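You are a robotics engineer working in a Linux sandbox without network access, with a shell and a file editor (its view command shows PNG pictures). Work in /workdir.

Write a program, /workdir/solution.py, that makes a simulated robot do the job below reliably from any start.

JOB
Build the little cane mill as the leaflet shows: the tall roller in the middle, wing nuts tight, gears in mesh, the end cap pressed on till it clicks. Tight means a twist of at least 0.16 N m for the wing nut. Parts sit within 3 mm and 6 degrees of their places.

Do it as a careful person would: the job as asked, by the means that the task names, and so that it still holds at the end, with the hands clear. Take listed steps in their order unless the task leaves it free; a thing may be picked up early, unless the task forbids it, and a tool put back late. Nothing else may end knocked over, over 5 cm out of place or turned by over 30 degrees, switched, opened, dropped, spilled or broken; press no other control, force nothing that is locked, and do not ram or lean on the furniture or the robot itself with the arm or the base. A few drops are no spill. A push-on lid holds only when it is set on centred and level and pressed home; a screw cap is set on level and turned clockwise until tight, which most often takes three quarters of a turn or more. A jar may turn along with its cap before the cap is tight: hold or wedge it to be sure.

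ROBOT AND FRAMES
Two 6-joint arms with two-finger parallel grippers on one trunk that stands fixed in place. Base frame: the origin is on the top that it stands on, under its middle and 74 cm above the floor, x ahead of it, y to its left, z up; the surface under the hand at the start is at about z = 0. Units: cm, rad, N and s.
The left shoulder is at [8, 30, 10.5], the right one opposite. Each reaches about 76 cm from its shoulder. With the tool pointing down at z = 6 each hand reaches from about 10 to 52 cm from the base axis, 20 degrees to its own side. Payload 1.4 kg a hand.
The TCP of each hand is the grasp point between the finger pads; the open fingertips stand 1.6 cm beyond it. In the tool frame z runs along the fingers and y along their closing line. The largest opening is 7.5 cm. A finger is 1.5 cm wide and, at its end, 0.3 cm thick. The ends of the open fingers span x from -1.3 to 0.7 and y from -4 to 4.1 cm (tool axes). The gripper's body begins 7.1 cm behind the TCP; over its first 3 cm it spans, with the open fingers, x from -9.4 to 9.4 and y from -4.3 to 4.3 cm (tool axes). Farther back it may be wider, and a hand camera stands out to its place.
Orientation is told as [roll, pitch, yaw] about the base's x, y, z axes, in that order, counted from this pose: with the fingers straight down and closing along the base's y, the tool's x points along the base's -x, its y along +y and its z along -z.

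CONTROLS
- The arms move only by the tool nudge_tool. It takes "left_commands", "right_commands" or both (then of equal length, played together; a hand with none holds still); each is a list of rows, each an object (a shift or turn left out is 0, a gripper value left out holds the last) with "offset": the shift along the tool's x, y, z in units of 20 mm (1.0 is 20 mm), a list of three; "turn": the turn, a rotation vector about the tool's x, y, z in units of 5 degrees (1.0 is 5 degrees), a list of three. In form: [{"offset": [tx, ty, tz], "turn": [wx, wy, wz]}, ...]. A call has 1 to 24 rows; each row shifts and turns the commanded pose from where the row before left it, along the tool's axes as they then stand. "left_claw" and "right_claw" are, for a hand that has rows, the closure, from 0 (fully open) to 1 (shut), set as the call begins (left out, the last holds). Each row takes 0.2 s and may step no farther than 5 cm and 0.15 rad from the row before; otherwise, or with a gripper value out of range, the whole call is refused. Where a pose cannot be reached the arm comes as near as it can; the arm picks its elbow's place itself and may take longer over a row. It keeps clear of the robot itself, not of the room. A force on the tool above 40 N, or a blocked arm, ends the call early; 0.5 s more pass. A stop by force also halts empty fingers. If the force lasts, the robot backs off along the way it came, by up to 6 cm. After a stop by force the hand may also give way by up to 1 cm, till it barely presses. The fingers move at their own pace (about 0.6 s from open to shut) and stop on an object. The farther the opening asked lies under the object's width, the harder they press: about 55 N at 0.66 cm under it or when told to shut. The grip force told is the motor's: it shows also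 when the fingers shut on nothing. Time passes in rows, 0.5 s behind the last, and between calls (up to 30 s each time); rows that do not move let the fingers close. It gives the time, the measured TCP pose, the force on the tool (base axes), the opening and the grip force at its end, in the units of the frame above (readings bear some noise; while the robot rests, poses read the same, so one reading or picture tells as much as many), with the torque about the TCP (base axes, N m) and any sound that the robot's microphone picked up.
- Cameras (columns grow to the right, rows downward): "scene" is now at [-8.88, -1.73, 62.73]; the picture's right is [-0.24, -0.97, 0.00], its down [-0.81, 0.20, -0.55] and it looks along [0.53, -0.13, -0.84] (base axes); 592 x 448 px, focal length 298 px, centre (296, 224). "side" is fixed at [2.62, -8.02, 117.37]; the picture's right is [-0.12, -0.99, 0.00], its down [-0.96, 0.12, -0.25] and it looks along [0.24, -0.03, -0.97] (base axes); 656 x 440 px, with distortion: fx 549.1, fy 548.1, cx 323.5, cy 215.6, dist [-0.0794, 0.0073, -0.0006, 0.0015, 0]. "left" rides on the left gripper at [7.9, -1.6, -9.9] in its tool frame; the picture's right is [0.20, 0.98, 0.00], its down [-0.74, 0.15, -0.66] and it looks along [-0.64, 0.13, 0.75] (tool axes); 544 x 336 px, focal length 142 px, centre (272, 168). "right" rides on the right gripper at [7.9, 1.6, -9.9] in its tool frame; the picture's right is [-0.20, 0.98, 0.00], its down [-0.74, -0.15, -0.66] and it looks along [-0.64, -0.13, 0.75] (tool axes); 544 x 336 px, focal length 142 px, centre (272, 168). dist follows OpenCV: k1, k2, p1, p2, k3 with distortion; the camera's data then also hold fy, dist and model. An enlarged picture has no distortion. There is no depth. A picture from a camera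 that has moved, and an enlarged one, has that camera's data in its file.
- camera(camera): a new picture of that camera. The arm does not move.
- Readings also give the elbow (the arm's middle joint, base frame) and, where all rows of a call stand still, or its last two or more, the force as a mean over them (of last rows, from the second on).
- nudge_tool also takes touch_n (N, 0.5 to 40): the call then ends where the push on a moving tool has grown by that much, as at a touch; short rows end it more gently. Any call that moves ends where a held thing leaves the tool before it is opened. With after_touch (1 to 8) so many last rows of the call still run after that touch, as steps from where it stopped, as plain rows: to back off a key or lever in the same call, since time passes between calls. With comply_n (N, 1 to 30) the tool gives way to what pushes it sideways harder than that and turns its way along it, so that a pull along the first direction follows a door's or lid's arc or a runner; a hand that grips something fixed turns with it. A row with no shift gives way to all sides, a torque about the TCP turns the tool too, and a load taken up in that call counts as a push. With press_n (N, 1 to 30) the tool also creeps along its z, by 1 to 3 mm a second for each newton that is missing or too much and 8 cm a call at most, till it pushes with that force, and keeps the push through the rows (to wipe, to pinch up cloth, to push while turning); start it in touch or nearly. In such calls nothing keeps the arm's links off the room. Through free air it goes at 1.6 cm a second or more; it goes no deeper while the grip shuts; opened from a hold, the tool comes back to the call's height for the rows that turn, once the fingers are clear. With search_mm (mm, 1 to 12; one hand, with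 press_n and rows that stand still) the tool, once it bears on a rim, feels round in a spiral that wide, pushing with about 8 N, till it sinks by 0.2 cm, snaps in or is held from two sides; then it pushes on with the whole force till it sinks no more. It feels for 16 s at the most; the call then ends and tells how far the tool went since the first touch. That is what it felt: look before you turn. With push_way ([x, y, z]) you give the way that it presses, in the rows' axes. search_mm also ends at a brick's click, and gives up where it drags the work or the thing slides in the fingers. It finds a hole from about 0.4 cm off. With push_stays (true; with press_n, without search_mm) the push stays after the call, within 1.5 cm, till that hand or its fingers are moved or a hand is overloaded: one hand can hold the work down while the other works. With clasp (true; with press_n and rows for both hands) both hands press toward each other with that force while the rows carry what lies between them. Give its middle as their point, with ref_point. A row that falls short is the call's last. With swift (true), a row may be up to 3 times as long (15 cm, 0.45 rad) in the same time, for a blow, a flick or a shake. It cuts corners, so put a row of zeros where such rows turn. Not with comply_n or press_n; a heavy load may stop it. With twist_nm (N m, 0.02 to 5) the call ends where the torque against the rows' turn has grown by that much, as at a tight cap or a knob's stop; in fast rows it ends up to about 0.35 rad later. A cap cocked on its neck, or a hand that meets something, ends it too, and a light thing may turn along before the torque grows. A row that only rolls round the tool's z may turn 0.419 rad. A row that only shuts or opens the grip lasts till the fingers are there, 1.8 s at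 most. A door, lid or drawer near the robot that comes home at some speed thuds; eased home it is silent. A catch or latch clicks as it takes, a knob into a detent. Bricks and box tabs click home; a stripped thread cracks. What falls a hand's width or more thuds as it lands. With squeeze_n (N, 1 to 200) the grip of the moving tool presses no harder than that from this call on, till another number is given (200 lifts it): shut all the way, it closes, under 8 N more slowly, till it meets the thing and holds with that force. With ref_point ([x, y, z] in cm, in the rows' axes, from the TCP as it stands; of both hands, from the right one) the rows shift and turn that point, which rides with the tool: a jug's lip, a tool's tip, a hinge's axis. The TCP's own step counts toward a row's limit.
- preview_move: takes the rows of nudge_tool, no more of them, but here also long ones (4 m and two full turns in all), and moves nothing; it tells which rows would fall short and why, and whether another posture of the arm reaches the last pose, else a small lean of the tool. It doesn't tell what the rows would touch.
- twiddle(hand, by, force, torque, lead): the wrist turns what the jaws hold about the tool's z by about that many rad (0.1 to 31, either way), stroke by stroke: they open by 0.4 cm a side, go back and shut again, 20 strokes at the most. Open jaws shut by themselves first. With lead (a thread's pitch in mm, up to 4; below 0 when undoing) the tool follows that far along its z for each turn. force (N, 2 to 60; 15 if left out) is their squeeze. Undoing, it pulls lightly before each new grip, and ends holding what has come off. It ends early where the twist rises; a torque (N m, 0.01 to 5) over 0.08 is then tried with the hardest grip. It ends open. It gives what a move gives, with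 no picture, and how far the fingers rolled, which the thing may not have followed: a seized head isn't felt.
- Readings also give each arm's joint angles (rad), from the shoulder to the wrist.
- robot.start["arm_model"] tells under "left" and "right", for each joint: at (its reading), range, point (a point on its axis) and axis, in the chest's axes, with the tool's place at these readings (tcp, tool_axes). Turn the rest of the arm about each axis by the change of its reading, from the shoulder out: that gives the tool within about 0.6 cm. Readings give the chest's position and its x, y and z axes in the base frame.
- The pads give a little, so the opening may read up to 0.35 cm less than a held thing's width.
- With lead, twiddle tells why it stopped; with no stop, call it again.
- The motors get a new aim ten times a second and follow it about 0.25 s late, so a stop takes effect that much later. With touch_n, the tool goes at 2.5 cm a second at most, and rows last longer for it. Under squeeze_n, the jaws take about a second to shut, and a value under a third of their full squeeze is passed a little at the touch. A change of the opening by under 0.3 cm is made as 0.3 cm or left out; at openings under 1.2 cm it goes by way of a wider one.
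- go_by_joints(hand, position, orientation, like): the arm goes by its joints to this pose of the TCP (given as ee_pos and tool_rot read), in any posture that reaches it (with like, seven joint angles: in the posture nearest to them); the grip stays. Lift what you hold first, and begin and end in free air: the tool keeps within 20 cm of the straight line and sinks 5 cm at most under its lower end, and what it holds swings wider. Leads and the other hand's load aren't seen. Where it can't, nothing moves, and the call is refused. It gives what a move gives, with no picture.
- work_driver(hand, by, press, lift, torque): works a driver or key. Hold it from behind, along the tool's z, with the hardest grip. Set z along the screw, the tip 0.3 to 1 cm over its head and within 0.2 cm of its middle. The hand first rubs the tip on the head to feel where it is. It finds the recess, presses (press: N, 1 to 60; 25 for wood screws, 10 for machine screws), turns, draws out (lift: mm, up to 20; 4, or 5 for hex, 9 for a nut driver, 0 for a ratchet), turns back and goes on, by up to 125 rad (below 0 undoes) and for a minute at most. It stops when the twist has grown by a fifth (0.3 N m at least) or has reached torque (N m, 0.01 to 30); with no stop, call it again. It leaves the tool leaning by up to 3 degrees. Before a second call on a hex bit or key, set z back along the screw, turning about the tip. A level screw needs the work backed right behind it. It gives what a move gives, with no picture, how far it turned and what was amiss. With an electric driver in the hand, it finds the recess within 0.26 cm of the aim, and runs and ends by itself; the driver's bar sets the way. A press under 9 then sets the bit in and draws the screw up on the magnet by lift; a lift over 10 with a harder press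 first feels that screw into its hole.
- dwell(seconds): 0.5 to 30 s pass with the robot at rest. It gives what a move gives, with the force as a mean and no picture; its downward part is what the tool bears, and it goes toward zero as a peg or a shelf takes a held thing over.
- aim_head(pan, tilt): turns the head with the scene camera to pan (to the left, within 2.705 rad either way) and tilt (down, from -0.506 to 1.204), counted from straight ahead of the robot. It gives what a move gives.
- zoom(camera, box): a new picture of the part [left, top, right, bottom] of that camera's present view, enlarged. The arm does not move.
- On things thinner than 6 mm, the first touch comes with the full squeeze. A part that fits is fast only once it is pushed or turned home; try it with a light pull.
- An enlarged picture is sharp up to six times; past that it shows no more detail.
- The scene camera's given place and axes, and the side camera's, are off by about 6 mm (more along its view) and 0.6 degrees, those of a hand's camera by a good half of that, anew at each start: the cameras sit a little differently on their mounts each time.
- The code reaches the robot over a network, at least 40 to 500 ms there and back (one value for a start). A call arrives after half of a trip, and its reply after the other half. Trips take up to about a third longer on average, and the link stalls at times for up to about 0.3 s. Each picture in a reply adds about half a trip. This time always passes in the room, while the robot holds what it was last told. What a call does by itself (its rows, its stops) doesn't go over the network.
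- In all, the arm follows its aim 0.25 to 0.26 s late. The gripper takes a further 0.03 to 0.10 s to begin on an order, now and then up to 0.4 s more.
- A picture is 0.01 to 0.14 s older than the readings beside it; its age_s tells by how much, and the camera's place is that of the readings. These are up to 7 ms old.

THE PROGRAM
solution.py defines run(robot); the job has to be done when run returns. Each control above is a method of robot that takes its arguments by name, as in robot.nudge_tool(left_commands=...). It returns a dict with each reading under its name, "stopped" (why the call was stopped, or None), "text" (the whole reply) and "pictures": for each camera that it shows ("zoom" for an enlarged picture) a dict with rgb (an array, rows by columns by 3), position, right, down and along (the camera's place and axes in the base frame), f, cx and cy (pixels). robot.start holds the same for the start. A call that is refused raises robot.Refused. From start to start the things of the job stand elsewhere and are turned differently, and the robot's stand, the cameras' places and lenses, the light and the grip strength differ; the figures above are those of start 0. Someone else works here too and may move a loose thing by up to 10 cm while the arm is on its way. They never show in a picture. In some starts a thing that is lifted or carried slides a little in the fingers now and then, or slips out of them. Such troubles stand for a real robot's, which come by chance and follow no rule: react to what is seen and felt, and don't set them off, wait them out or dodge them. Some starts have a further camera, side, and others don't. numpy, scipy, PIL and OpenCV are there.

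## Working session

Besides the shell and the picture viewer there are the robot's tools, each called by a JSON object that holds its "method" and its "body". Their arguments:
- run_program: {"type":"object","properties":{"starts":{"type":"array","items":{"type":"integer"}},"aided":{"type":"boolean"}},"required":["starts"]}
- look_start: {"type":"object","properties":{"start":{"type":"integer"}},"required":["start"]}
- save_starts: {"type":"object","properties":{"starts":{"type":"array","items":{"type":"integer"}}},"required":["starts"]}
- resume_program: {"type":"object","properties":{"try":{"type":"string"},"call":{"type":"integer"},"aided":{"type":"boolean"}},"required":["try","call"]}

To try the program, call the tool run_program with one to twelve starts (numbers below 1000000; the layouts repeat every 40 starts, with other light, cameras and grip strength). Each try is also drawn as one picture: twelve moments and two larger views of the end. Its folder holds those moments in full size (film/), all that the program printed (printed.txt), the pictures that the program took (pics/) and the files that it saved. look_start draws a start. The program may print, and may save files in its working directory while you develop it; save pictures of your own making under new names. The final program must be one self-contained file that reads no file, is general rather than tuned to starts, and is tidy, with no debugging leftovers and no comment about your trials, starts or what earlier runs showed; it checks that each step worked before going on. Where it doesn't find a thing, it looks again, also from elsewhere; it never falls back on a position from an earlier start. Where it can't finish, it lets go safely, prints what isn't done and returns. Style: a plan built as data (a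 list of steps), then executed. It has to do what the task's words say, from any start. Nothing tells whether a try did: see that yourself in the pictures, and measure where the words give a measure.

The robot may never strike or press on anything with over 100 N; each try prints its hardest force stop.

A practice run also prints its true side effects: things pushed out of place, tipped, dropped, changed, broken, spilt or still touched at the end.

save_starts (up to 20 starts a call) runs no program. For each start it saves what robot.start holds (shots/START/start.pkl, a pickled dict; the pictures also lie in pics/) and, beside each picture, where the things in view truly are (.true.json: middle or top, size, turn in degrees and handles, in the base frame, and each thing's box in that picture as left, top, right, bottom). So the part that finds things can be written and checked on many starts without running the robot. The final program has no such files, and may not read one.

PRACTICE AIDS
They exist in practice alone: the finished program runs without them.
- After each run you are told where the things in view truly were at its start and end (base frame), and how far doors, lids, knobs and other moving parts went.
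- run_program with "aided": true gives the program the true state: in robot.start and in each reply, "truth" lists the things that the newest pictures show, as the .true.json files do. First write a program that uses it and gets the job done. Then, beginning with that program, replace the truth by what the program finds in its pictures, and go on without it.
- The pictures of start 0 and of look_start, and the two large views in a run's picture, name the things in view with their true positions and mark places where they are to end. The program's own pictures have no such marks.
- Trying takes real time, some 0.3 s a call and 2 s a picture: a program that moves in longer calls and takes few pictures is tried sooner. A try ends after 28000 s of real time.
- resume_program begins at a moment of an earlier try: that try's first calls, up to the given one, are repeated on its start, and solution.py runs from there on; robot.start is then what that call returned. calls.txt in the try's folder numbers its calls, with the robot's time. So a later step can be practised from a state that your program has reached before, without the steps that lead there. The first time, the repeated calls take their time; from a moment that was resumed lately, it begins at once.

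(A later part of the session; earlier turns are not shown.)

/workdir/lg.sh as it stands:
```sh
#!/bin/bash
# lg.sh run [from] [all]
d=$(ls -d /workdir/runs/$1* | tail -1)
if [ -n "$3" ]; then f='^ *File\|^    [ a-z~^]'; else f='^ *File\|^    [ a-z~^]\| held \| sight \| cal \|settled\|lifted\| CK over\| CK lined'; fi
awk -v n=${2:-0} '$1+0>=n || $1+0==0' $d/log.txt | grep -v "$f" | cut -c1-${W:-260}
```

```bash
cd /workdir && cat src/j_hands.py
```

```text
# ---------------------------------------------------------------- picking up and putting down

CLEAR = 0.22
LOOKOUTS = np.array([(x, y, 0.0) for x in (-14, 14) for y in (-36, -14, 14, 36)])
PARKED = {"left": [(1.9, -0.1, 1.75, 0.95, 0, 0), (1.0, -0.5, 1.2, 1.2, 0, 0)],
          "right": [(-2.35, 0.2, 1.55, 0.9, 0, 0), (-1.2, -0.5, 1.2, 1.2, 0, 0)]}


class Hands:
    """What the arms can do with any part."""

    def __init__(self, robot):
        self.link, self.world = Link(robot), World()
        self.world.arms = {side: Arm(self.link, side) for side in ("left", "right")}
        self.eyes = Eyes(self.link, self.world)

    # ---- getting about

    def clear_the_view(self):
        """Raise both hands from where they start and swing them aside."""
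        for arm in self.world.arms.values():
            T = arm.tool
            outward = unit((T[:3, 3] - ARM_BASE[arm.side]) * (1, 1, 0))
            arm.glide(shifted(turned(T, cross(outward, Z) * 25 * DEG, T[:3, 3]), Z * 10), step=3.0)
            arm.follow([arm.q, np.array(PARKED[arm.side][0])], OPEN)

    def park(self, arm, which=0):
        goal = np.array(PARKED[arm.side][which])
        if abs(arm.q - goal).max() > 0.1:
            arm.follow(self.world.find_path(arm, goal, arm.opening))
            arm.bias = np.eye(4)

    def travel(self, arm, T, opening=None):
        for other in self.world.arms.values():
            if other is not arm and not other.held:
                self.park(other)
        if gap(arm.tool, T)[0] > 8:
            arm.bias = np.eye(4)
        q, room = arm.joints(T)
        if room < 0:
            raise Trouble(f"the {arm.side} arm doesn't reach there")
        path = self.world.find_path(arm, q, opening or arm.opening)
        arm.follow(path, opening, 0.7 if arm.held else 1.0)
        arm.settle(T, 0.25, 1)

    # ---- looking

    def scenery(self, without=()):
        return [(FOOT_SHAPE, self.world.mill)] + [(p.detail or p.kind.shape, p.T) for p in self.world.seated() if p not in without]

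    def viewpoints(self, arm, point):
        """Postures in which the hand's camera has a point before it, and the room round the arm in each."""
        q = np.random.default_rng(2).uniform([-2.2, -0.6, 0.6, -0.3, -0.8, -1.7], [2.2, 1.3, 2.4, 1.4, 0.8, 1.7], (45000, 6))
        tools = arm.tool_at(q)
        seen = np.linalg.inv(tools @ arm.mount)[:, :3] @ np.r_[point, 1]
        far = np.linalg.norm(seen, axis=1)
        good = (far > 20) & (far < 36) & (abs(seen[:, 0]) < 0.7 * seen[:, 2]) & (tools[:, 2, 2] < -0.45)
        q = q[good & (seen[:, 1] < -0.05 * seen[:, 2]) & (seen[:, 1] > -0.75 * seen[:, 2])][:600]
        return q, self.world.arm_clearance(arm, q, OPEN, reach=9.0) if len(q) else np.zeros(0)

    def look_down_on(self, point):
        """Take a hand to where its camera has a steep, clear view of a point. Returns that arm, or None."""
        options = []
        for arm in self.world.arms.values():
            q, gaps = self.viewpoints(arm, point)
            for posture, eye in zip(q[gaps > 4], (arm.tool_at(q[gaps > 4]) @ arm.mount)[:, :3, 3]):
                options.append((unit(eye - point)[2] - 0.01 * np.linalg.norm(eye - point), arm, posture))
        if not options:
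            return None
        _, arm, posture = max(options, key=lambda option: option[0])
        self.travel(arm, arm.tool_at(posture))
        return arm

    def search(self, kinds):
        """Look for the parts that are missing: past the arms in two places, then, for these kinds, with the hands' cameras."""
        eyes, world = self.eyes, self.world
        for which in (0, 1):
            if world.missing():
                for arm in world.arms.values():
                    self.park(arm, which)
                eyes.survey(eyes.tiles(), eyes.shoot_fixed)
        for point in [part.middle * (1, 1, 0) for part in world.lost[-1:]] + list(LOOKOUTS):
            arm = self.look_down_on(point) if world.missing(kinds) else None
            if arm:
                eyes.survey([eyes.shoot(arm.side, point, 38.0)], lambda *span: [eyes.shoot(arm.side, *span)] + eyes.shoot_fixed(*span))

    def calibrate(self, arm):
        """Look at the mill from several postures, to learn where the hand truly is."""
        q, gaps = self.viewpoints(arm, 3.0 * Z)
        visited, seen = [], 0
        for _ in range(11):
            spread = [1.2, 0.8, 0.6, 0.5, 0.4, 0.3][seen]
            choice = q[gaps >= min(3.0 + 4.0 * spread, np.sort(gaps)[-12])]
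            novelty = [np.linalg.norm((choice - v) * [2, 1.5, 1.5, 1.5, 1.5, 0.7], axis=1) for v in visited]
            merit = np.min(novelty, 0) if visited else -np.linalg.norm(choice - np.median(choice, 0), axis=1)
            visited.append(choice[merit.argmax()])
            self.travel(arm, arm.tool_at(visited[-1]))
            view, wrist = self.eyes.shoot(arm.side, 3.0 * Z, 30.0), arm.chain(arm.q)[0][4]
            for wider in (1.0, 1.8):
                camera = Unknown(view.C, wider * spread, 3.3 * wider * spread, about=wrist)
                fit = Fit([Sighting(view, shape, [T], [camera], self.world.solids(fixtures=False))
                           for shape, T in self.scenery() + [(BOARD_SHAPE, np.eye(4))]], [camera]).run((1.0, 0.7, 0.4, 0.2, 0.05, 0.0, 0.0))
                say("cal", arm.side, "%.2f" % fit.support[0], fit.counts, camera.T[:3, 3] - view.C[:3, 3], "%.2f" % (gap(camera.T, view.C)[1] / DEG))  # DEV
                show("cal", fit)  # DEV
                if fit.support[0] > 0.4 and fit.counts[0] > 150:
                    arm.learn(arm.q, camera.T, wrist, fit.doubt(camera))
                    seen += 1
                    break
            if seen == 6:
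                say("errors", arm.errors / ERROR_SIZES)  # DEV
                return
        raise Trouble(f"the {arm.side} hand's camera doesn't make out the mill")

    def sight_loose(self, arm, part):
        """Look at a part from over it, and put right both its pose and the hand's."""
        kind, covers = part.kind, self.world.covers([part])
        size = 2 * min(kind.shape.radius, 6.5) + 3
        near, far = self.eyes.shoot(arm.side, part.middle, size), self.eyes.shoot_fixed(part.middle, 2 * kind.shape.radius + 4)
        place = Unknown(part.T, 0.15, min(3.0, 10 / kind.shape.radius), about=part.middle)
        tool, cameras = Unknown(arm.tool, 0.35, 0.4), [Unknown(view.C, 0.05, 0.001) for view in far]
        close = Sighting(near, kind.shape, [place], [tool, arm.mount], covers)
        distant = [Sighting(view, kind.shape, [place], [camera], covers) for view, camera in zip(far, cameras)]
        Fit(distant, [place]).run((1.0, 0.2, 0.0))
        Fit([close], [tool]).run((1.3, 0.6, 0.2))
        fit = Fit([close] + distant, [place, tool] + cameras).run((0.3, 0.1, 0.0, 0.0))
        say("sight", kind.name, np.round(fit.support, 2), fit.counts, "part", place.T[:3, 3] - part.T[:3, 3], "tool", tool.T[:3, 3] - arm.tool[:3, 3])  # DEV
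        show("sight", fit)  # DEV
        if fit.support[0] < 0.25 and fit.score < 0.3:
            self.world.lose(part)
            raise Trouble(f"the {kind.name} is no longer where it was")
        part.T = place.T
        arm.seen_at(tool.T)

    def fit_scene(self, arm, views, part, place, at_mill, loose=(), doubt=1.0):
        """Fit a part's place (in the hand if it is held), at the mill also the hand's pose and those of the parts
        that sit loosely there. Returns how well the hand's camera sees the part and the mill."""
        tool, covers = Unknown(arm.tool, 0.25 * doubt, 0.4 * doubt), self.world.covers([part])
        links, solid = ([tool, place], arm.tool @ place.T) if part is arm.held else ([place], place.T)
        fixed = {view: Unknown(view.C, 0.1 if at_mill else 0.04, 0.001) for view in views if view.camera != arm.side}
        eyes = {view: [fixed[view]] if view in fixed else [tool, arm.mount] for view in views}
        wobbly = [Unknown(p.seat, 0.03, [0.7, 0.7, 2.0]) for p in loose]
        scenery = [(shape, T, T) for shape, T in self.scenery([part, *loose])]
        scenery += [(p.detail or p.kind.shape, p.T, unknown) for p, unknown in zip(loose, wobbly)]
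        around = [Sighting(view, shape, [link], eyes[view], [c for c in covers if c[1] is not T] + [(part.kind.solid, solid)], 300)
                  for view in views for shape, T, link in scenery if at_mill]
        around = [s for s in around if len(s.trace()[1]) > 15]
        itself = [Sighting(view, part.kind.shape, links, eyes[view], covers) for view in views]
        for group, unknown in ((around, tool), (itself, place)):
            if any(s.view not in fixed for s in group):
                Fit([s for s in group if s.view not in fixed], [unknown]).run((1.0, 0.4, 0.1))
        fit = Fit(itself + around, [tool, place, *fixed.values(), *wobbly]).run((0.15, 0.0, 0.0))
        seen = [fit.score_of([s for s in group if s.view not in fixed]) for group in (itself, around)]
        say("held" if part is arm.held else "seen", part.kind.name, np.round(seen, 2), np.round(fit.support[:len(itself)], 2), fit.counts[:len(itself)], "place", (place.T @ pose(part.kind.middle) - place.guess @ pose(part.kind.middle))[:3, 3], rotvec(inv(place.guess) @ place.T) / DEG, "tool", tool.T[:3, 3] - arm.tool[:3, 3], "%.1f" % (gap(tool.T, arm.tool)[1] / DEG))  # DEV
        show("held", fit)  # DEV
        if seen[1] > CLEAR:
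            arm.seen_at(tool.T)
            for p, unknown in zip(loose, wobbly):
                p.T = unknown.T
        return seen

    def sight_held(self, arm, at_mill=False, loose=(), doubt=1.0):
        """Look at the held part, to put right how it lies in the hand."""
        self.check_grip(arm)
        part, kind = arm.held, arm.held.kind
        T, size = arm.tool @ arm.in_hand, min(kind.shape.radius, 6.0)
        end, middle = T[:3, 3], apply(T, kind.middle)
        spans = [(end, 6.0), ((end + middle) / 2, 12 + 2 * size)] if at_mill else [(middle, 2 * size + 3)]
        views = [self.eyes.shoot(arm.side, *span) for span in spans] + self.eyes.shoot_fixed(middle, 2 * kind.shape.radius + 8)
        for wider in (doubt, 2.0, 4.0):
            grip = Unknown(arm.in_hand, 0.15 * wider, 3.0 * wider, about=(0, 0, 0.5))
            seen = self.fit_scene(arm, views, part, grip, at_mill, loose, min(wider, 2.5))
            if min(seen[:1 + at_mill]) > CLEAR:
                arm.in_hand = grip.T
                part.T = arm.tool @ arm.in_hand
                return
        raise Trouble(f"the {kind.name} in the hand can't be made out")

    def sight_seated(self, arm, part, turn=2.0):
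        """Look at a part in the mill. Returns its pose as seen, or None."""
        size = part.kind.shape.radius
        views = [self.eyes.shoot(arm.side, part.middle, 2 * min(size, 6.0) + 8)] + self.eyes.shoot_fixed(part.middle, 2 * size + 8)
        for wider in (1.0, 3.0):
            place = Unknown(part.T, 0.12 * wider, [1.5 * wider, 1.5 * wider, turn * wider], about=part.middle)
            if self.fit_scene(arm, views, part, place, True, doubt=min(wider, 2.0))[0] > CLEAR:
                return place.T
        return None

    # ---- taking and letting go

    def widest(self, arm, T, width, part):
        """How far the fingers can open round a part, with the tool at T."""
        q = arm.joints(np.array([T, T @ pose(-Z * APPROACH / 2)]))[0]
        openings = [min(OPEN, round(width + play, 1)) for play in (1.8, 1.4, 1.0, LEAST_PLAY)]
        gaps = [self.world.arm_clearance(arm, q, opening, [part], reach=0.5).min() for opening in openings]
        return next(opening for opening, room in zip(openings, gaps) if room > min(0.3, gaps[-1] - 0.03))

    def pick_up(self, route):
        """Grip and lift a part. Returns False where the grip has to be chosen anew."""
        arm, part = route.arm, route.part
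        part.T = route.start
        opening = self.widest(arm, part.T @ route.grip, route.width, part)
        self.travel(arm, part.T @ route.grip @ pose(-Z * APPROACH), opening)
        self.sight_loose(arm, part)
        T = part.T @ route.grip
        arm.glide(T @ pose(-Z * 2.5))
        arm.settle(T @ pose(-Z * 2.5), 0.1, 2)
        reply = arm.glide(T, step=0.6, touch_n=12)
        arm.settle(T, 0.08, 2)
        say("at grip", reply["stopped"], (inv(T) @ arm.tool)[:3, 3], "open %.2f/%.2f" % (arm.opening, opening), reply[arm.side + "_ft_force"])  # DEV
        reply = arm.set_opening(0.0)
        say("gripped %.2f of %.2f" % (arm.opening, route.width), reply[arm.side + "_gripper_force"], reply[arm.side + "_ft_force"])  # DEV
        on_corners = part.kind is GEAR and arm.opening > HUB_FLATS + 0.17
        if on_corners or not -0.45 < arm.opening - route.width < 0.25:
            arm.set_opening(opening)
            arm.glide(T @ pose(-Z * APPROACH))
            if on_corners:
                part.T = part.T @ spin(30 * DEG)
                return False
            part.misses += ((arm.side, T),)
            raise Trouble(f"the grip on the {part.kind.name} missed")
        arm.held, arm.in_hand, arm.held_width = part, inv(route.grip), arm.opening
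        T, arm.sent = arm.tool, arm.read()
        reply = arm.reach(T, shifted(T, Z * 1.0), shifted(T, Z * 3.2), step=0.7)
        say("lifted", reply[arm.side + "_ft_force"], "%.2f" % arm.opening, arm.tool[:3, 3] - T[:3, 3], (arm.q - arm.joints(shifted(T, Z * 3.2))[0]) / DEG)  # DEV
        arm.settle(shifted(T, Z * 3.2), 0.3, 2)
        self.check_grip(arm)
        return True

    def check_grip(self, arm):
        if arm.opening < arm.held_width - 0.25:
            part, arm.held = arm.held, None
            self.world.lose(part)
            raise Trouble(f"the {part.kind.name} slipped out of the fingers")

    def let_go(self, arm):
        part, T = arm.held, arm.tool
        part.T, arm.held = T @ arm.in_hand, None
        arm.reach(T, step=0.6)
        arm.set_opening(self.widest(arm, T, arm.held_width + 0.15, part))
        say("opened", (inv(T) @ arm.tool)[:3, 3], rotvec(inv(T) @ arm.tool) / DEG)  # DEV
        arm.glide(T @ pose(-Z * APPROACH), step=1.0)

    def move_part(self, arm, T):
        A = arm.tool @ arm.in_hand
        shares = np.linspace(0, 1, 2 + int(gap(A, T)[1] / 0.1))[1:]
        arm.glide(*[blend(A, T, s) @ inv(arm.in_hand) for s in shares], step=0.6)
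        arm.settle(T @ inv(arm.in_hand), 0.08, 2)
        arm.held.T = arm.tool @ arm.in_hand

    def line_up(self, arm, seat, entry, aside=0.0, loose=(), aim=None):
        """Bring the held part straight over a seat, till its end is about to enter. Returns the seat as it was seen."""
        kind = arm.held.kind
        for look in range(6):
            self.sight_held(arm, True, loose, 1.0 if look == 0 else 0.5)
            T, seat = arm.held.T, aim() if aim else seat
            if kind.turns == 24:
                seat = seat @ spin(rotvec(inv(seat) @ T)[2])
            off, allowed = inv(shifted(seat, aside)) @ T, 0.11 + 0.02 * look
            say("  off", off[:3, 3] - Z * entry, rotvec(off) / DEG)  # DEV
            tilt, turn = angle_between(off[:3, 2], Z), abs(rotvec(off)[2])
            true = tilt < min(1.5 * DEG, allowed / kind.shape.half[:2].max()) and turn < (allowed / 12 if kind is BRIDGE else 3 * DEG)
            if math.hypot(*off[:2, 3]) < allowed and true and off[2, 3] < entry + 0.55:
                break
            self.move_part(arm, shifted(seat, aside + Z * (entry + 0.3)))
        return seat

    def height_over(self, arm, seat):
        arm.held.T = arm.tool @ arm.in_hand
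        return arm.held.T[2, 3] - seat[2, 3]

    def lower(self, arm, seat, ledges=(), most=12.0, twist=0.0, firm=3.0):
        """Let the held part down till it bears on something with the most force allowed, or lightly on its seat.
        Returns how far short of the seat it stays."""
        height, force, arm.sent = self.height_over(arm, seat), 0.0, arm.aim(arm.q)
        for _ in range(40):
            stride = 0.15 if force else min([1.2] + [max(height - ledge + 0.35, 0.5) for ledge in ledges if height > ledge - 0.2])
            goal = shifted(seat, Z * max(height - stride, -0.1))
            turns = np.array([1, -1, 0]) * twist * min(4 * force / most, 3) if force and twist and height > 0.3 else (0,)
            reply = arm.reach(*[goal @ spin(turn) @ inv(arm.in_hand) for turn in turns], force=force, step=0.4)
            asked, before, height = height - goal[2, 3] + seat[2, 3], height, self.height_over(arm, seat)
            say("   down %.0f" % force, arm.held.T[:3, 3] - seat[:3, 3], rotvec(arm.held.T @ inv(seat)) / DEG, reply[arm.side + "_ft_force"], extra(reply))  # DEV
            self.check_grip(arm)
            if height < -0.2 or height < 0.25 and force >= firm or force >= most and before - height < 0.1:
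                break
            if height < 0.15 or before - height < max(0.55 * asked, 0.1):
                force += 3.0
            elif before - height > 0.3:
                force = 0.0
        return height

    def put_in(self, arm, seat, ledges, loose=(), aim=None, **how):
        """Line the held part up and lower it into its seat; where it catches, lift it and try a little aside."""
        for attempt in range(6):
            aside = 0.17 * (attempt > 1) * rot(Z * attempt * 2.4) @ X
            seen = self.line_up(arm, seat, ledges[0], aside, loose, aim)
            checkpoint(self, "lined", arm.side, seen, ledges)  # DEV
            if self.lower(arm, shifted(seen, aside), ledges, **how) < 0.3:
                return seen
            arm.reach(shifted(arm.tool, Z * (ledges[0] + 0.8 - self.height_over(arm, seat))), step=0.5)
        raise Trouble(f"the {arm.held.kind.name} doesn't go in")

    def set_down(self, arm, spot, T):
        """Let the held part go at a spot on its way."""
        part = arm.held
        if spot.socket:
            self.put_in(arm, T, (2.0,))
        else:
            self.lower(arm, T, most=3.0)
        self.let_go(arm)
        part.T = spot.rest.T

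    def rise(self, arm):
        """Draw the hand and what it holds straight up, out of whatever it is in."""
        for _ in range(8):
            load = self.world.load_of(arm)
            goal = shifted(arm.tool, Z * 1.6)
            if self.world.arm_clearance(arm, arm.q[None], arm.opening, load=load)[0] > 0.4 or arm.joints(goal)[1] < 0:
                return
            arm.glide(goal, step=0.6)
```

```bash
cd /workdir && cat src/k_build.py; cat harness.py; cat ed.py; cat tmp/off.py
```

```text
# ---------------------------------------------------------------- building the mill

ATTEMPTS = 5
MISHAPS = (Trouble, ArithmeticError, LookupError, ValueError, cv2.error)


def arc(start, end, step):
    """Angles from start to end, closer together at both ends."""
    count = math.ceil(abs(end - start) / step) + 1
    speed = np.minimum(np.minimum(np.arange(count) + 1, np.arange(count, 0, -1)) / 2, 1)
    return start + (end - start) * np.cumsum(speed) / speed.sum()


class Builder(Hands):
    """The skills that the plan's steps name."""

    def seat_of(self, step):
        return self.world.mill @ pose(step.seat, rot(Z * step.heading * DEG))

    def fetch(self, step, goals):
        """Get a part for the step into a hand, gripped so that it can go to one of the goals, and bring it over that."""
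        for _ in range(7):
            parts = self.world.loose(step.kind)
            in_the_way = [p for p in parts if np.linalg.norm(p.T[:2, 3] - goals[0].T[:2, 3]) < 2.0]
            route = min((Route(self.world, part, goals) for part in in_the_way or parts), key=lambda r: r.cost, default=None)
            if route is None or route.cost == np.inf:
                raise Trouble(f"no {step.kind.name} is {'within reach' if parts else 'in sight'}")
            arm = route.arm
            say("route", step.name, arm.side, "%.1f" % route.cost, route.part.middle, "tilt %.0f" % (route.part.tilt / DEG), "w %.1f" % route.width, "lean %.0f" % (angle_between((route.start @ route.grip)[:3, 2], -Z) / DEG), route.grip[:3, 3])  # DEV
            if not self.pick_up(route):
                continue
            if in_the_way:
                self.rise(arm)
            self.sight_held(arm)
            spot, T = route.next_spot(inv(arm.in_hand))
            if spot is None:
                spot, T = route.next_spot(route.grip)
            self.travel(arm, station(T, *spot.way[-1]) @ inv(arm.in_hand))
            self.check_grip(arm)
            if spot in goals:
                checkpoint(self, "over", step, arm.side, spot, T)  # DEV
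                return arm, spot, T
            self.set_down(arm, spot, T)
        raise Trouble(f"the {step.kind.name} can't be gripped the right way")

    def leave(self, arm, seat):
        """Let the held part go in its seat, and see that it sits there."""
        part = arm.held
        self.let_go(arm)
        part.T = seat
        seen = self.sight_seated(arm, part)
        say("TRUE", truths(part.kind.name.split()[-1]))  # DEV
        if seen is not None and (gap(seen, seat)[0] > 0.45 or angle_between(seen[:3, 2], Z) > 7 * DEG):
            part.T = seen
            raise Trouble(f"the {part.kind.name} doesn't sit right")
        part.T = part.seat = seat if seen is None else seat @ spin(rotvec(inv(seat) @ seen)[2])

    def set_on(self, step, most):
        """Fetch a round part and lower it into its seat. Returns the arm, which still holds it, and the seat."""
        top = step.ledges[0] + HOVER
        arm, _, seat = self.fetch(step, [Spot(self.seat_of(step), 24, ((0, 0), (top / 2, 0), (top, 0)), socket=True)])
        return arm, self.put_in(arm, seat, step.ledges, most=most)

    def slip_on(self, step):
        self.leave(*self.set_on(step, step.push))

    def press_on(self, step):
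        """Set the cap on and press ever harder till it clicks."""
        clicks = self.link.clicks
        arm, seat = self.set_on(step, 6.0)
        for force in np.arange(6.0, step.push + 1, 3.0):
            if self.link.clicks == clicks:
                reply = arm.reach(shifted(seat, -0.2 * Z) @ inv(arm.in_hand), force=force, step=0.3)
                say("   press %.0f" % force, self.height_over(arm, seat), reply[arm.side + "_ft_force"], extra(reply))  # DEV
        if self.link.clicks == clicks:
            raise Trouble("the end cap doesn't click")
        self.leave(arm, seat)

    def over_shaft(self, seat, roller, height):
        """The seat, moved to where the roller's shaft is seen at that height."""
        along = height - roller.seat[2, 3]
        return lambda: shifted(seat, (apply(roller.T, Z * along) - seat[:3, 3]) * (1, 1, 0))

    def lay_bridge(self, step):
        """Thread the bridge on the tall shaft, then on the other shafts and the studs."""
        pause, top = 3.7, step.ledges[0] + HOVER
        arm, spot, seat = self.fetch(step, [
            Spot(self.seat_of(step), 2, ((0, 0), (pause, 0), (pause, turn * DEG), (top, turn * DEG)), socket=True, cost=abs(turn) / 30)
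            for turn in range(-60, 61, 15)])
        rollers, halfway = self.world.seated(KING_ROLLER, SIDE_ROLLER), station(seat, *spot.way[-2])
        on_king = self.over_shaft(halfway, self.world.seated_at(seat, KING_ROLLER), 15.5)
        self.put_in(arm, halfway, np.subtract(step.ledges[:2], pause), rollers, on_king, firm=0.0)
        self.leave(arm, self.put_in(arm, seat, step.ledges[2:], rollers, twist=0.5 * DEG))

    def screw_on(self, step):
        """Set a wing nut on its stud's thread and give it a first turn."""
        entry, half = step.ledges[0] - step.ledges[1], 30 * DEG
        way = ((0, -half), (0, half), (entry + HOVER, half))
        arm, _, thread = self.fetch(step, [Spot(station(self.seat_of(step), step.ledges[1]), 24, way, socket=True)])
        self.put_in(arm, thread @ spin(half), (entry,))
        arm.reach(*[thread @ spin(turn) @ inv(arm.in_hand) for turn in arc(half, -half, 0.1)], force=3.0)
        self.leave(arm, thread @ spin(-half))

    def tighten(self, step):
        """Turn a wing nut down stroke by stroke, gripping two flats of its body or the tips of its wings."""
        seat = self.seat_of(step)
        nut = self.world.seated_at(seat, NUT)
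        arm, grip, first, last = widest_sweep(self.world, seat, nut)
        height, wings = nut.T[2, 3] - seat[2, 3], heading((inv(seat) @ nut.T)[:3, 0])

        def at(bearing):
            return station(seat, max(height, 0.0), bearing) @ grip

        def bearing_now():
            middle = (first + last) / 2
            return middle + wrap(heading((inv(seat) @ arm.tool @ inv(grip))[:3, 0]) - middle)

        def next_grip():
            return max((first - (first - wings - offset * DEG) % math.pi, offset * DEG) for offset in (22.5, 90, -22.5))

        self.travel(arm, shifted(at(next_grip()[0]), 1.2 * Z), NUT_OPENING)
        seen = self.sight_seated(arm, nut, 6.0)
        if seen is not None:
            wings = heading((inv(seat) @ seen)[:3, 0])
        for stroke in range(36):
            start, offset = next_grip()
            arm.sweep([at(bearing) for bearing in arc(bearing_now(), start, 0.3)], NUT_OPENING, swift=True)
            arm.settle(at(start), 0.2, 1)
            reply = arm.sweep([at(bearing) for bearing in arc(start, last, 0.3 if height > 0.1 else 0.16)], 0.0, swift=True, twist_nm=0.25)
            if arm.opening < 1.2:
                raise Trouble("the fingers missed the wing nut")
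            while (reply["stopped"] or reply[arm.side + "_torque"][2] > 0.22) and bearing_now() > last:
                say("  stop", extra(reply), reply[arm.side + "_torque"], "%.0f" % (bearing_now() / DEG))  # DEV
                reply = arm.glide(at(bearing_now() - 6 * DEG))
                if reply[arm.side + "_torque"][2] > TIGHT:
                    break
            height -= (start - bearing_now()) * THREAD_PITCH / (2 * math.pi)
            wings = bearing_now() - offset
            nut.T = nut.seat = station(seat, max(height, 0.0), wings)
            say("stroke %.0f..%.0f w %.2f h %.2f" % (start / DEG, bearing_now() / DEG, arm.opening, height), reply[arm.side + "_torque"], extra(reply))  # DEV
            if reply[arm.side + "_torque"][2] > TIGHT:
                arm.glide(arm.tool)
                arm.set_opening(NUT_OPENING)
                arm.glide(shifted(arm.tool, Z * 1.6))
                nut.T = nut.seat = station(seat, 0.0, wings)
                seen = self.sight_seated(arm, nut, 6.0)
                say("TRUE", truths("nut"))  # DEV
                if seen is None or seen[2, 3] < seat[2, 3] + 0.3:
                    return
                raise Trouble("the wing nut is stuck short of the bridge")
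        raise Trouble("the wing nut doesn't get tight")

    def key_on(self, step):
        """Slide a gear or the crank on the flats of its shaft, and turn it to its heading before any teeth meet."""
        seat, top = self.seat_of(step), step.ledges[0] + HOVER
        roller = self.world.seated_at(seat, KING_ROLLER, SIDE_ROLLER)
        for arm in self.world.arms.values():
            self.park(arm)
        roller.detail = SHAFT_SHAPES[roller.kind.name]
        flats = self.eyes.find_turn(roller, roller.detail, 60) + (30 * DEG if step.kind is CRANK else 0)
        turn, pause = wrap(flats - step.heading * DEG, 60 * DEG), 0.0
        if roller.kind is SIDE_ROLLER:
            neighbour = self.eyes.find_turn(self.world.seated_at(self.world.mill, GEAR), GEAR.shape, 30)
            meshing, pause = wrap(turn + neighbour, 30 * DEG), step.ledges[1]
            seat, turn = seat @ spin(turn - meshing), meshing
        way = ((0, 0), (pause, -HEX_PLAY), (pause, HEX_PLAY), (pause, turn), (top, turn - 0.2), (top, turn + 0.2), (top, turn))
        sixths = range(-2, 4) if step.kind is CRANK else [0]
        goals = [Spot(seat @ spin(k * 60 * DEG), step.kind.turns, way, socket=True, cost=6.0 * (k != 0)) for k in sixths]
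        arm, _, seat = self.fetch(step, goals)
        ledges = [ledge - pause for ledge in step.ledges if ledge > pause]
        aim = self.over_shaft(station(seat, pause, turn), roller, seat[2, 3] + step.ledges[0])
        entered = self.put_in(arm, aim(), ledges, [roller], aim, most=step.push, twist=9 * DEG, firm=0.0)
        seat = pose([*entered[:2, 3], seat[2, 3]], seat[:3, :3])
        beyond = -math.copysign(HEX_PLAY, turn)
        arm.reach(*[station(seat, pause + 0.1, angle) @ inv(arm.in_hand) for angle in (*arc(turn, beyond, 0.1), beyond / 2, 0.0)])
        if self.lower(arm, seat, step.ledges, step.push, twist=5 * DEG) > 0.3:
            raise Trouble(f"the {step.kind.name} doesn't go down")
        roller.T = roller.seat = roller.seat @ spin(-turn)
        roller.detail = None
        self.leave(arm, seat)

    # ---- keeping track

    def get_ready(self):
        self.clear_the_view()
        self.eyes.find_mill()
        tiles = self.eyes.tiles()
        self.eyes.find_bystanders(tiles)
        self.eyes.survey(tiles, self.eyes.shoot_fixed)
        checkpoint(self, "surveyed")  # DEV
        for arm in self.world.arms.values():
            self.calibrate(arm)
        self.search(KINDS)

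    def free_hands(self):
        """Put down what the hands hold, and take them out of the way."""
        for arm in self.world.arms.values():
            if not arm.held and arm.opening < NUT_OPENING - 0.5 and self.world.arm_clearance(arm, arm.q[None], NUT_OPENING)[0] > 0:
                arm.set_opening(NUT_OPENING)
            self.rise(arm)
            if arm.held:
                self.put_aside(arm)
        for arm in self.world.arms.values():
            self.park(arm)

    def put_aside(self, arm):
        route = Route(self.world, arm.held, way_stations(self.world, arm.held))
        route.arm, route.width = arm, arm.held_width
        spot, T = route.next_spot(inv(arm.in_hand))
        self.travel(arm, station(T, *spot.way[-1]) @ inv(arm.in_hand))
        self.set_down(arm, spot, T)

    def take_stock(self, step):
        self.eyes.check_mill(1.0)
        self.eyes.check_parts()
        self.search([step.kind])

    def carry_out(self, step):
        """Do a step; where it goes wrong, clear up, look again and try anew."""
        for attempt in range(ATTEMPTS):
            checkpoint(self, "step", step)  # DEV
            try:
                if attempt:
                    self.free_hands()
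                    self.take_stock(step)
                self.eyes.check_mill()
                return getattr(self, step.skill)(step)
            except MISHAPS as mishap:
                say("TROUBLE", mishap, "" if isinstance(mishap, Trouble) else traceback.format_exc())  # DEV
                if attempt == ATTEMPTS - 1:
                    raise

    def withdraw(self):
        """End with empty hands, clear of the work."""
        try:
            self.free_hands()
        except MISHAPS:
            for arm in self.world.arms.values():
                arm.set_opening(OPEN)


def run(robot):
    builder, to_do = Builder(robot), list(PLAN)
    try:
        builder.get_ready()
        while to_do:
            builder.carry_out(to_do[0])
            to_do.pop(0)
        print("The mill is built.")
    except MISHAPS as mishap:
        say("GAVE UP", traceback.format_exc())  # DEV
        print(f"Stopped: {mishap}. Not done: {'; '.join(step.name for step in to_do)}.")
    builder.withdraw()

# ======== dev harness
import os, pickle, sys, time, traceback, io
np.set_printoptions(precision=2, suppress=True, linewidth=200)
_D = dict(n=0, t0=time.time(), img=0, robot=None)
def say(*a):
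    with open('log.txt', 'a') as f: print('%4d %4.0f' % (_D['n'], time.time() - _D['t0']), *a, file=f)
def show(tag, fit):
    os.makedirs('dbg', exist_ok=True); views = []
    for s in fit.sightings:
        if s.view not in views: views.append(s.view)
    ims = []
    for v in views:
        im = v.rgb[..., ::-1].copy()
        for s in fit.sightings:
            if s.view is v:
                for p in s.trace()[1]: cv2.circle(im, tuple((p * 16).astype(int)), 9, (0, 255, 0), -1, cv2.LINE_AA, 4)
        ims.append(cv2.copyMakeBorder(im, 0, 448 - im.shape[0], 0, 0, 0))
    cv2.imwrite('dbg/%04d_%s.jpg' % (_D['n'], tag), np.hstack(ims), [1, 90])
_NAMED = lambda: {**{'K' + k.name: k for k in KINDS}, **{'S' + s.name: s for s in PLAN}, **{n: v for n, v in globals().items() if n.endswith('_SHAPE') or isinstance(v, type) and v.__module__ == Shape.__module__}}
class _P(pickle.Pickler):
    def persistent_id(s, o):
        if isinstance(o, _Robot): return 'robot'
        return s.names.get(id(o))
class _U(pickle.Unpickler):
    def persistent_load(s, n): return _D['robot'] if n == 'robot' else _NAMED()[n]
def checkpoint(b, tag, *args):
    os.makedirs('ck', exist_ok=True)
    with open('ck/%04d.pkl' % _D['n'], 'wb') as f:
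        p = _P(f); p.names = {id(v): n for n, v in _NAMED().items()}; p.dump((b, tag, args, None))
    say('CK', tag, *[a.name for a in args if isinstance(a, Step)])
def restore(path):
    b, tag, args, parts = _U(open(path, 'rb')).load()
    b.link.clicks = getattr(b.link, 'clicks', 0); b.link.last = _D['robot'].start; _D['n'] = int(os.path.basename(path)[:4])
    return b, args
def extra(r): return ' / '.join(l for l in r['text'].splitlines() if not l.startswith(('time_s', 'left_', 'right_', 'chest', 'head', 'left joints', 'right joints')))[:500]
def truths(*names):
    if not _D['robot'].start.get('truth'): return ''
    r = _D['robot'].camera(camera='scene')
    return [(t['centre'], t['yaw'], t['tilt']) for t in r.get('truth', []) if any(n in t['name'] for n in names)]
def snap(b, tag, camera, point, height):
    os.makedirs('dbg', exist_ok=True); cv2.imwrite('dbg/%04d_%s.jpg' % (_D['n'], tag), b.eyes.shoot(camera, np.array(point, float), height).rgb[..., ::-1])
class _Robot:
    def __init__(s, r): s.r, s.start, s.Refused = r, r.start, r.Refused
    def __getattr__(s, name):
        f = getattr(s.r, name)
        def call(**k):
            r = f(**k); _D['n'] += 1; _D['last'] = r
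            if r.get('truth'): _D['truth'] = r['truth']
            if name not in ('zoom', 'camera'):
                with open('moves.txt', 'a') as o: print(_D['n'], name, {a: (len(v) if 'commands' in a else v) for a, v in k.items()}, '|', extra(r), file=o)
            return r
        return call
_run = run
def run(robot):
    _D['robot'] = robot = _Robot(robot); _D['t0'] = time.time()
    try: experiment(robot)
    except Exception: say(traceback.format_exc())
    say('END')
def experiment(robot): _run(robot)
def go_on(b, step):
    for s in PLAN[PLAN.index(step):]: b.carry_out(s)
    b.free_hands()
def sub(f,a,b,n=1):
    f='/workdir/src/'+f if '/' not in f else f
    s=open(f).read(); assert s.count(a)>=1,(f,a); assert n==0 or s.count(a)==1,('many',f,a); open(f,'w').write(s.replace(a,b))
def between(f,a,b,new):
    f='/workdir/src/'+f if '/' not in f else f
    s=open(f).read(); i=s.index(a); j=s.index(b,i) if b else len(s); open(f,'w').write(s[:i]+new+s[j:])
# load the dev build offline and restore a checkpoint without a robot
import sys,os,pickle
sys.path.insert(0,'/workdir')
import glob
exec(compile(''.join(open(f).read() for f in sorted(glob.glob('/workdir/src/*.py')))+open('/workdir/harness.py').read(),'sol','exec'))
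say=lambda *a: print(*a)
def peek(path):
    _D['robot']=None
    b, tag, args, parts = _U(open(path,'rb')).load()
    return b,args
```

```bash
cd /workdir && ls runs | tail -12; W=220 ./lg.sh 041_start80 0 | head -70
```

```text
037_start20
038_start20
039_start20
040_start20
041_start106
041_start110
041_start117
041_start80
041_start81
041_start82
041_start83
041_start89
  27   41    [14.9  0.1  1.2] bridge score 0.82 worth 137.8 [14.99 -0.02  1.3 ] 0
  29   45    [  3.8 -24.8   1.2] crank score 0.58 worth 28.1 [  3.73 -23.15   3.44] 1
  31   53    [ 7.7 29.2  1.2] bush score 0.63 worth 19.4 [ 7.98 29.07  1.16] 1
  33   69    [ 6.2 38.8  1.2] bush score 0.64 worth 20.2 [ 6.49 38.86  1.15] 0
  35   88    [ -9.4 -35.3   1.2] wing nut score 0.54 worth 13.1 [ -9.28 -35.61   0.92] 1
  37  106    [-13.9   1.3   0. ] bush score 0.63 worth 24.7 [-13.47   1.06  -0.2 ] 1
  39  121    [-13.9 -15.8   0. ] wing nut score 0.53 worth 20.0 [-13.87 -15.91   0.01] 27
  41  127    [-14.5 -33.2   0. ] end cap score 0.61 worth 10.8 [-14.77 -33.4   -0.62] 0
  43  146    [14.  19.9  5.9] king roller score 0.46 worth 18.7 [13.96 19.99  7.7 ] 1
  45  164    [14.9 27.7  5.9] side roller score 0.15 worth -5.5 [14.25 27.68  2.73] 100
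  47  171    [12.2  53.2   1.14] side roller score 0.42 worth 18.2 [12.87 53.34  1.11] 90
  49  188    [14.6 36.4  5.9] side roller score 0.21 worth -1.4 [14.65 36.07  5.88] 2
  51  195    [23.9  23.8   1.14] side roller score 0.43 worth 13.0 [25.27 23.69  1.15] 90
  53  201    [ 11.  -26.9   1.2] gear score 0.57 worth 17.7 [ 11.59 -27.41   1.21] 0
  55  207    [-28.    0.1   0. ] gear score 0.10 worth 16.9 [-28.08   1.31   0.58] 145
  57  212    [  2.9 -39.5   1.2] gear score 0.50 worth 17.1 [  3.1  -41.1    1.16] 0
  59  216    [-27.4  42.4   0. ] gear score 0.09 worth 13.2 [-27.81  41.19   0.43] 145
  61  220    [-23.8 -17.    0. ] gear score 0.10 worth 6.4 [-23.28 -17.61   0.46] 146
  63  225    [ 16.7 -45.2   0. ] gear score 0.57 worth 33.0 [ 16.6  -43.21   1.22] 0
  65  232    [-5.5  19.9   3.75] spacer score 0.55 worth 13.2 [-5.52 19.97  3.7 ] 0
  67  239    [-5.5  28.    3.75] spacer score 0.53 worth 12.7 [-5.52 27.97  3.71] 0
  67  239 CK surveyed
  82  268 errors [-0.73  0.63 -0.24  0.32 -1.16 -0.05 -0.13 -0.1   0.04 -0.57 -0.64  2.57  0.89  0.84 -3.61 -0.1   0.07  0.11  0.61  0.08  0.15]
 101  309 errors [-0.62  1.92 -2.48  0.72 -1.31  0.14  0.35  0.32 -1.03  0.4   1.58 -0.3   0.49  2.04 -0.04 -1.19  0.31  0.04 -4.4  -0.69 -0.51]
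 101  309 CK step put in the middle bush
 103  310 mill 0.62 [450, 450] [ 0.02 -0.01 -0.  ] -0.07
 103  321 route put in the middle bush right 2.3 [-13.47   1.06  -0.2 ] tilt 1 w 2.8 lean 10 [0.   0.28 3.22]
 112  335 at grip None [0.09 0.03 0.09] open 4.60/4.60 [-0.5, -0.1, 1.3]
 113  336 gripped 2.61 of 2.80 54.4 [0.5, -0.5, 0.4]
 123  349   off [0.1  0.53 2.04] [1.11 0.35 0.  ]
 129  362   off [0.02 0.04 0.29] [ 0.37 -0.09 -0.  ]
 130  367    down 0 [-0.09 -0.01  1.42] [ 0.19 -0.48 -0.02] [0.4, 0.4, 13.5] 
 131  371    down 3 [-0.08 -0.02  1.44] [ 0.28 -0.63 -0.13] [0.4, 0.3, 11.7] 
 132  374    down 6 [-0.09 -0.05  1.41] [ 0.22 -0.08 -0.15] [-3.0, -0.4, 11.2] 
 133  377    down 9 [-0.1  -0.04  1.39] [ 0.18 -0.23 -0.17] [0.3, -0.2, 16.3] 
 134  381    down 12 [-0.12  0.02  1.35] [ 0.12 -0.14 -0.  ] [-1.4, -1.1, 21.4] 
 139  392   off [0.02 0.04 0.67] [ 0.09  0.49 -0.  ]
 145  404   off [0.02 0.05 0.3 ] [ 0.26 -0.03  0.  ]
 146  409    down 0 [-0.06 -0.    1.5 ] [-0.11  0.24 -0.  ] [0.9, -0.1, 12.5] 
 147  413    down 3 [-0.03 -0.12  1.53] [-0.07 -0.06 -0.19] [1.8, 0.8, 11.2] 
 148  416    down 6 [-0.03 -0.14  1.5 ] [ 0.19  0.04 -0.19] [-1.9, 1.2, 12.3] 
 149  420    down 9 [-0.05 -0.09  1.48] [0.04 0.09 0.02] [-2.6, -0.5, 15.4] 
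 150  424    down 12 [-0.07 -0.1   1.41] [ 0.03 -0.24 -0.01] [-1.3, -0.2, 21.2] 
 155  435   off [ 0.19 -0.03  0.65] [ 0.38  0.14 -0.  ]
 161  447   off [ 0.14 -0.01  0.32] [ 0.18 -0.23 -0.  ]
 168  464   off [0.14 0.01 0.19] [ 0.29 -0.75 -0.  ]
 169  470    down 0 [-0.08  0.14  1.5 ] [-0.1  0.   0. ] [-1.2, 1.4, 14.0] 
 170  473    down 3 [-0.07  0.12  1.51] [ 0.05 -0.04 -0.09] [-1.8, 3.4, 10.1] 
 171  477    down 6 [-0.08  0.13  1.5 ] [-0.06  0.28 -0.08] [-3.6, 1.2, 13.0] 
 172  480    down 9 [-0.08  0.11  1.47] [ 0.26  0.27 -0.13] [-0.9, 3.3, 14.8] 
 173  483    down 12 [-0.1   0.1   1.44] [ 0.26  0.27 -0.13] [-2.8, 3.7, 17.5] 
 178  494   off [-0.09  0.24  0.79] [ 0.34  0.35 -0.  ]
 185  511   off [-0.08  0.21  0.21] [0.47 0.13 0.  ]
 192  527   off [-0.06  0.21  0.27] [ 0.32  0.2  -0.  ]
 199  542   off [-0.06  0.23  0.36] [ 0.6   0.29 -0.  ]
 206  559   off [-0.05  0.22  0.24] [0.63 0.09 0.  ]
 213  574   off [-0.05  0.23  0.3 ] [ 0.83  0.23 -0.  ]
 217  589    down 0 [-0.17 -0.12  1.5 ] [-0.26  0.23 -0.08] [-3.0, -6.3, 11.4] 
 218  593    down 3 [-0.17 -0.13  1.52] [-0.31  0.08  0.01] [-7.2, -6.2, 5.4] 
 219  596    down 6 [-0.17 -0.15  1.51] [-0.31  0.08 -0.1 ] [-4.4, -3.8, 10.0] 
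 220  599    down 9 [-0.19 -0.15  1.48] [-0.42  0.28  0.01] [-3.9, -3.3, 15.2] 
 221  603    down 12 [-0.2  -0.15  1.42] [-0.37  0.42 -0.08] [-3.2, -5.2, 20.2] 
 226  615   off [-0.06 -0.1   0.72] [ 2.89  0.46 -0.  ]
 233  634   off [-0.04 -0.1   0.38] [ 0.91 -0.03 -0.  ]
 234  642    down 0 [0.11 0.06 1.46] [ 0.04 -0.28 -0.01] [-3.3, -5.2, 14.4] 
 235  646    down 3 [0.1  0.05 1.45] [ 0.07 -0.32 -0.01] [-5.9, -5.4, 11.7] 
 236  649    down 6 [0.1  0.01 1.42] [ 0.04 -0.27 -0.01] [-6.8, -3.7, 16.6] 
 237  653    down 9 [0.08 0.01 1.36] [ 0.02 -0.47  0.02] [-6.5, -3.8, 20.4] 
 238  658    down 12 [0.04 0.01 1.3 ] [-0.06 -0.32  0.02] [-4.4, -5.3, 23.1] 
 243  672   off [0.18 0.21 0.74] [ 1.32  0.12 -0.  ]
```

```bash
cd /workdir && W=220 ./lg.sh 041_start117 0 | grep -v "down \|stroke\|still" | tail -50
```

```text
 265  617 at grip None [-0.05  0.04  0.03] open 2.83/2.90 [-0.3, 0.7, 0.1]
 266  620 gripped 1.10 of 1.10 57.6 [-1.9, 0.8, 0.2]
 276  646   off [-0.19  0.35  0.9 ] [ 0.11 -0.11  0.  ]
 281  655   off [ 0.05 -0.11  0.09] [-0.35 -0.22  0.  ]
 287  683 opened [ 0.07 -0.08  0.14] [ 0.13 -0.    0.32]
 291  688 seen side roller [0.56 0.53] [0.56 0.61 0.27] [392, 115, 86] place [-0.11  0.06  0.06] [-0.78 -0.14  0.  ] tool [0.21 0.07 0.25] 0.4
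 292  689 TRUE [([50.8, 31.4, 7.1], -21.0, 0), ([32.5, -12.0, 10.2], -120.0, 0), ([32.4, -17.0, 8.5], -106.0, 0)]
 292  689 CK step put in the left roller
 294  691 mill 0.62 [450, 450] [-0.   -0.01 -0.01] 0.00
 294  692 route put in the left roller left 1.4 [18.22 43.35  6.  ] tilt 0 w 4.7 lean 30 [0.   0.44 7.68]
 301  702 at grip None [-0.01 -0.06  0.  ] open 6.41/6.40 [-0.2, 1.0, 1.4]
 302  708 gripped 4.58 of 4.65 57.7 [1.9, -0.2, 3.1]
 312  731   off [0.06 0.17 0.87] [0.13 0.12 0.  ]
 319  741   off [-0.16 -0.02  0.2 ] [-0.16  0.09  0.  ]
 324  748   off [-0.14 -0.1   0.31] [-0.29  0.07  0.  ]
 331  758   off [ 0.   -0.07  0.45] [ 0.04  0.03 -0.  ]
 337  785 opened [-0.01 -0.04 -0.03] [-0.11 -0.12  0.  ]
 341  789 seen side roller [0.48 0.46] [0.48 0.57 0.41] [393, 156, 12] place [0.02 0.01 0.03] [-0.12 -0.08  0.  ] tool [ 0.03 -0.02  0.09] 0.2
 342  791 TRUE [([32.5, -7.0, 8.5], -95.0, 0), ([32.5, -12.0, 10.2], -120.0, 0), ([32.4, -17.0, 8.5], -106.0, 0)]
 342  791 CK step put on the right spacer
 344  793 mill 0.66 [450, 271] [-0.   -0.01 -0.01] 0.03
 344  794 route put on the right spacer right 1.3 [-5.53 19.98  3.74] tilt 0 w 1.8 lean 30 [0.   0.44 6.18]
 357  816 at grip None [-0.02  0.01  0.01] open 3.58/3.60 [-0.1, -1.0, 0.5]
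 358  818 gripped 1.68 of 1.80 58.3 [-1.1, -2.0, -0.6]
 368  843   off [ 0.03 -0.11  1.12] [-1.52 -0.39  0.  ]
 374  852   off [0.   0.01 0.27] [-0.09 -0.07  0.  ]
 388  930 opened [-0.12 -0.18 -0.04] [ 0.04 -0.01 -0.38]
 392  935 seen spacer [0.58 0.48] [0.58 0.56 0.  ] [238, 143, 0] place [ 0.09 -0.11  0.02] [ 0.26 -0.23  0.  ] tool [-0.02 -0.03 -0.11] 0.4
 393  936 TRUE [([27.0, 16.0, 5.0], -90.0, 0), ([32.5, -22.9, 7.6], -133.0, 0)]
 393  936 CK step put on the left spacer
 395  938 mill 0.71 [367, 331] [-0.   -0.01 -0.01] -0.01
 395  939 route put on the left spacer left 1.2 [-5.53 27.97  3.73] tilt 0 w 1.8 lean 30 [0.   0.44 6.18]
 405  957 at grip None [-0.03 -0.02  0.02] open 3.60/3.60 [-0.6, -1.2, 1.4]
 406  961 gripped 1.70 of 1.80 58.3 [-0.9, 0.6, 0.6]
 416  983   off [-0.06  0.09  0.99] [ 0.27  0.04 -0.  ]
 422  991   off [-0.09 -0.04  0.28] [-0.07  0.07 -0.  ]
 435 1033 opened [-0.24 -0.03 -0.03] [-0.22 -0.35 -0.  ]
 439 1037 seen spacer [0.59 0.48] [0.59 0.63 0.  ] [240, 125, 0] place [-0.01  0.07  0.05] [-0.37  0.04  0.  ] tool [ 0.09  0.11 -0.01] 0.1
 440 1038 TRUE [([32.5, -1.2, 7.6], -105.0, 0), ([32.5, -22.9, 7.6], -133.0, 0)]
 440 1038 CK step put on the bridge
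 442 1040 mill 0.71 [256, 366] [-0.   -0.   -0.01] 0.01
 442 1041 route put on the bridge left 2.8 [14.97  0.    1.31] tilt 0 w 4.6 lean 45 [0.   1.86 1.19]
 450 1051 at grip None [-0.04  0.07 -0.02] open 6.41/6.40 [3.5, -0.5, 0.3]
 451 1057 gripped 4.58 of 4.60 57.6 [3.1, -0.9, 2.8]
 460 1082 TROUBLE the bridge in the hand can't be made out 
 460 1082 CK step put on the bridge
 460 1083 Traceback (most recent call last):
AttributeError: 'NoneType' object has no attribute 'way'

 460 1083 END
```

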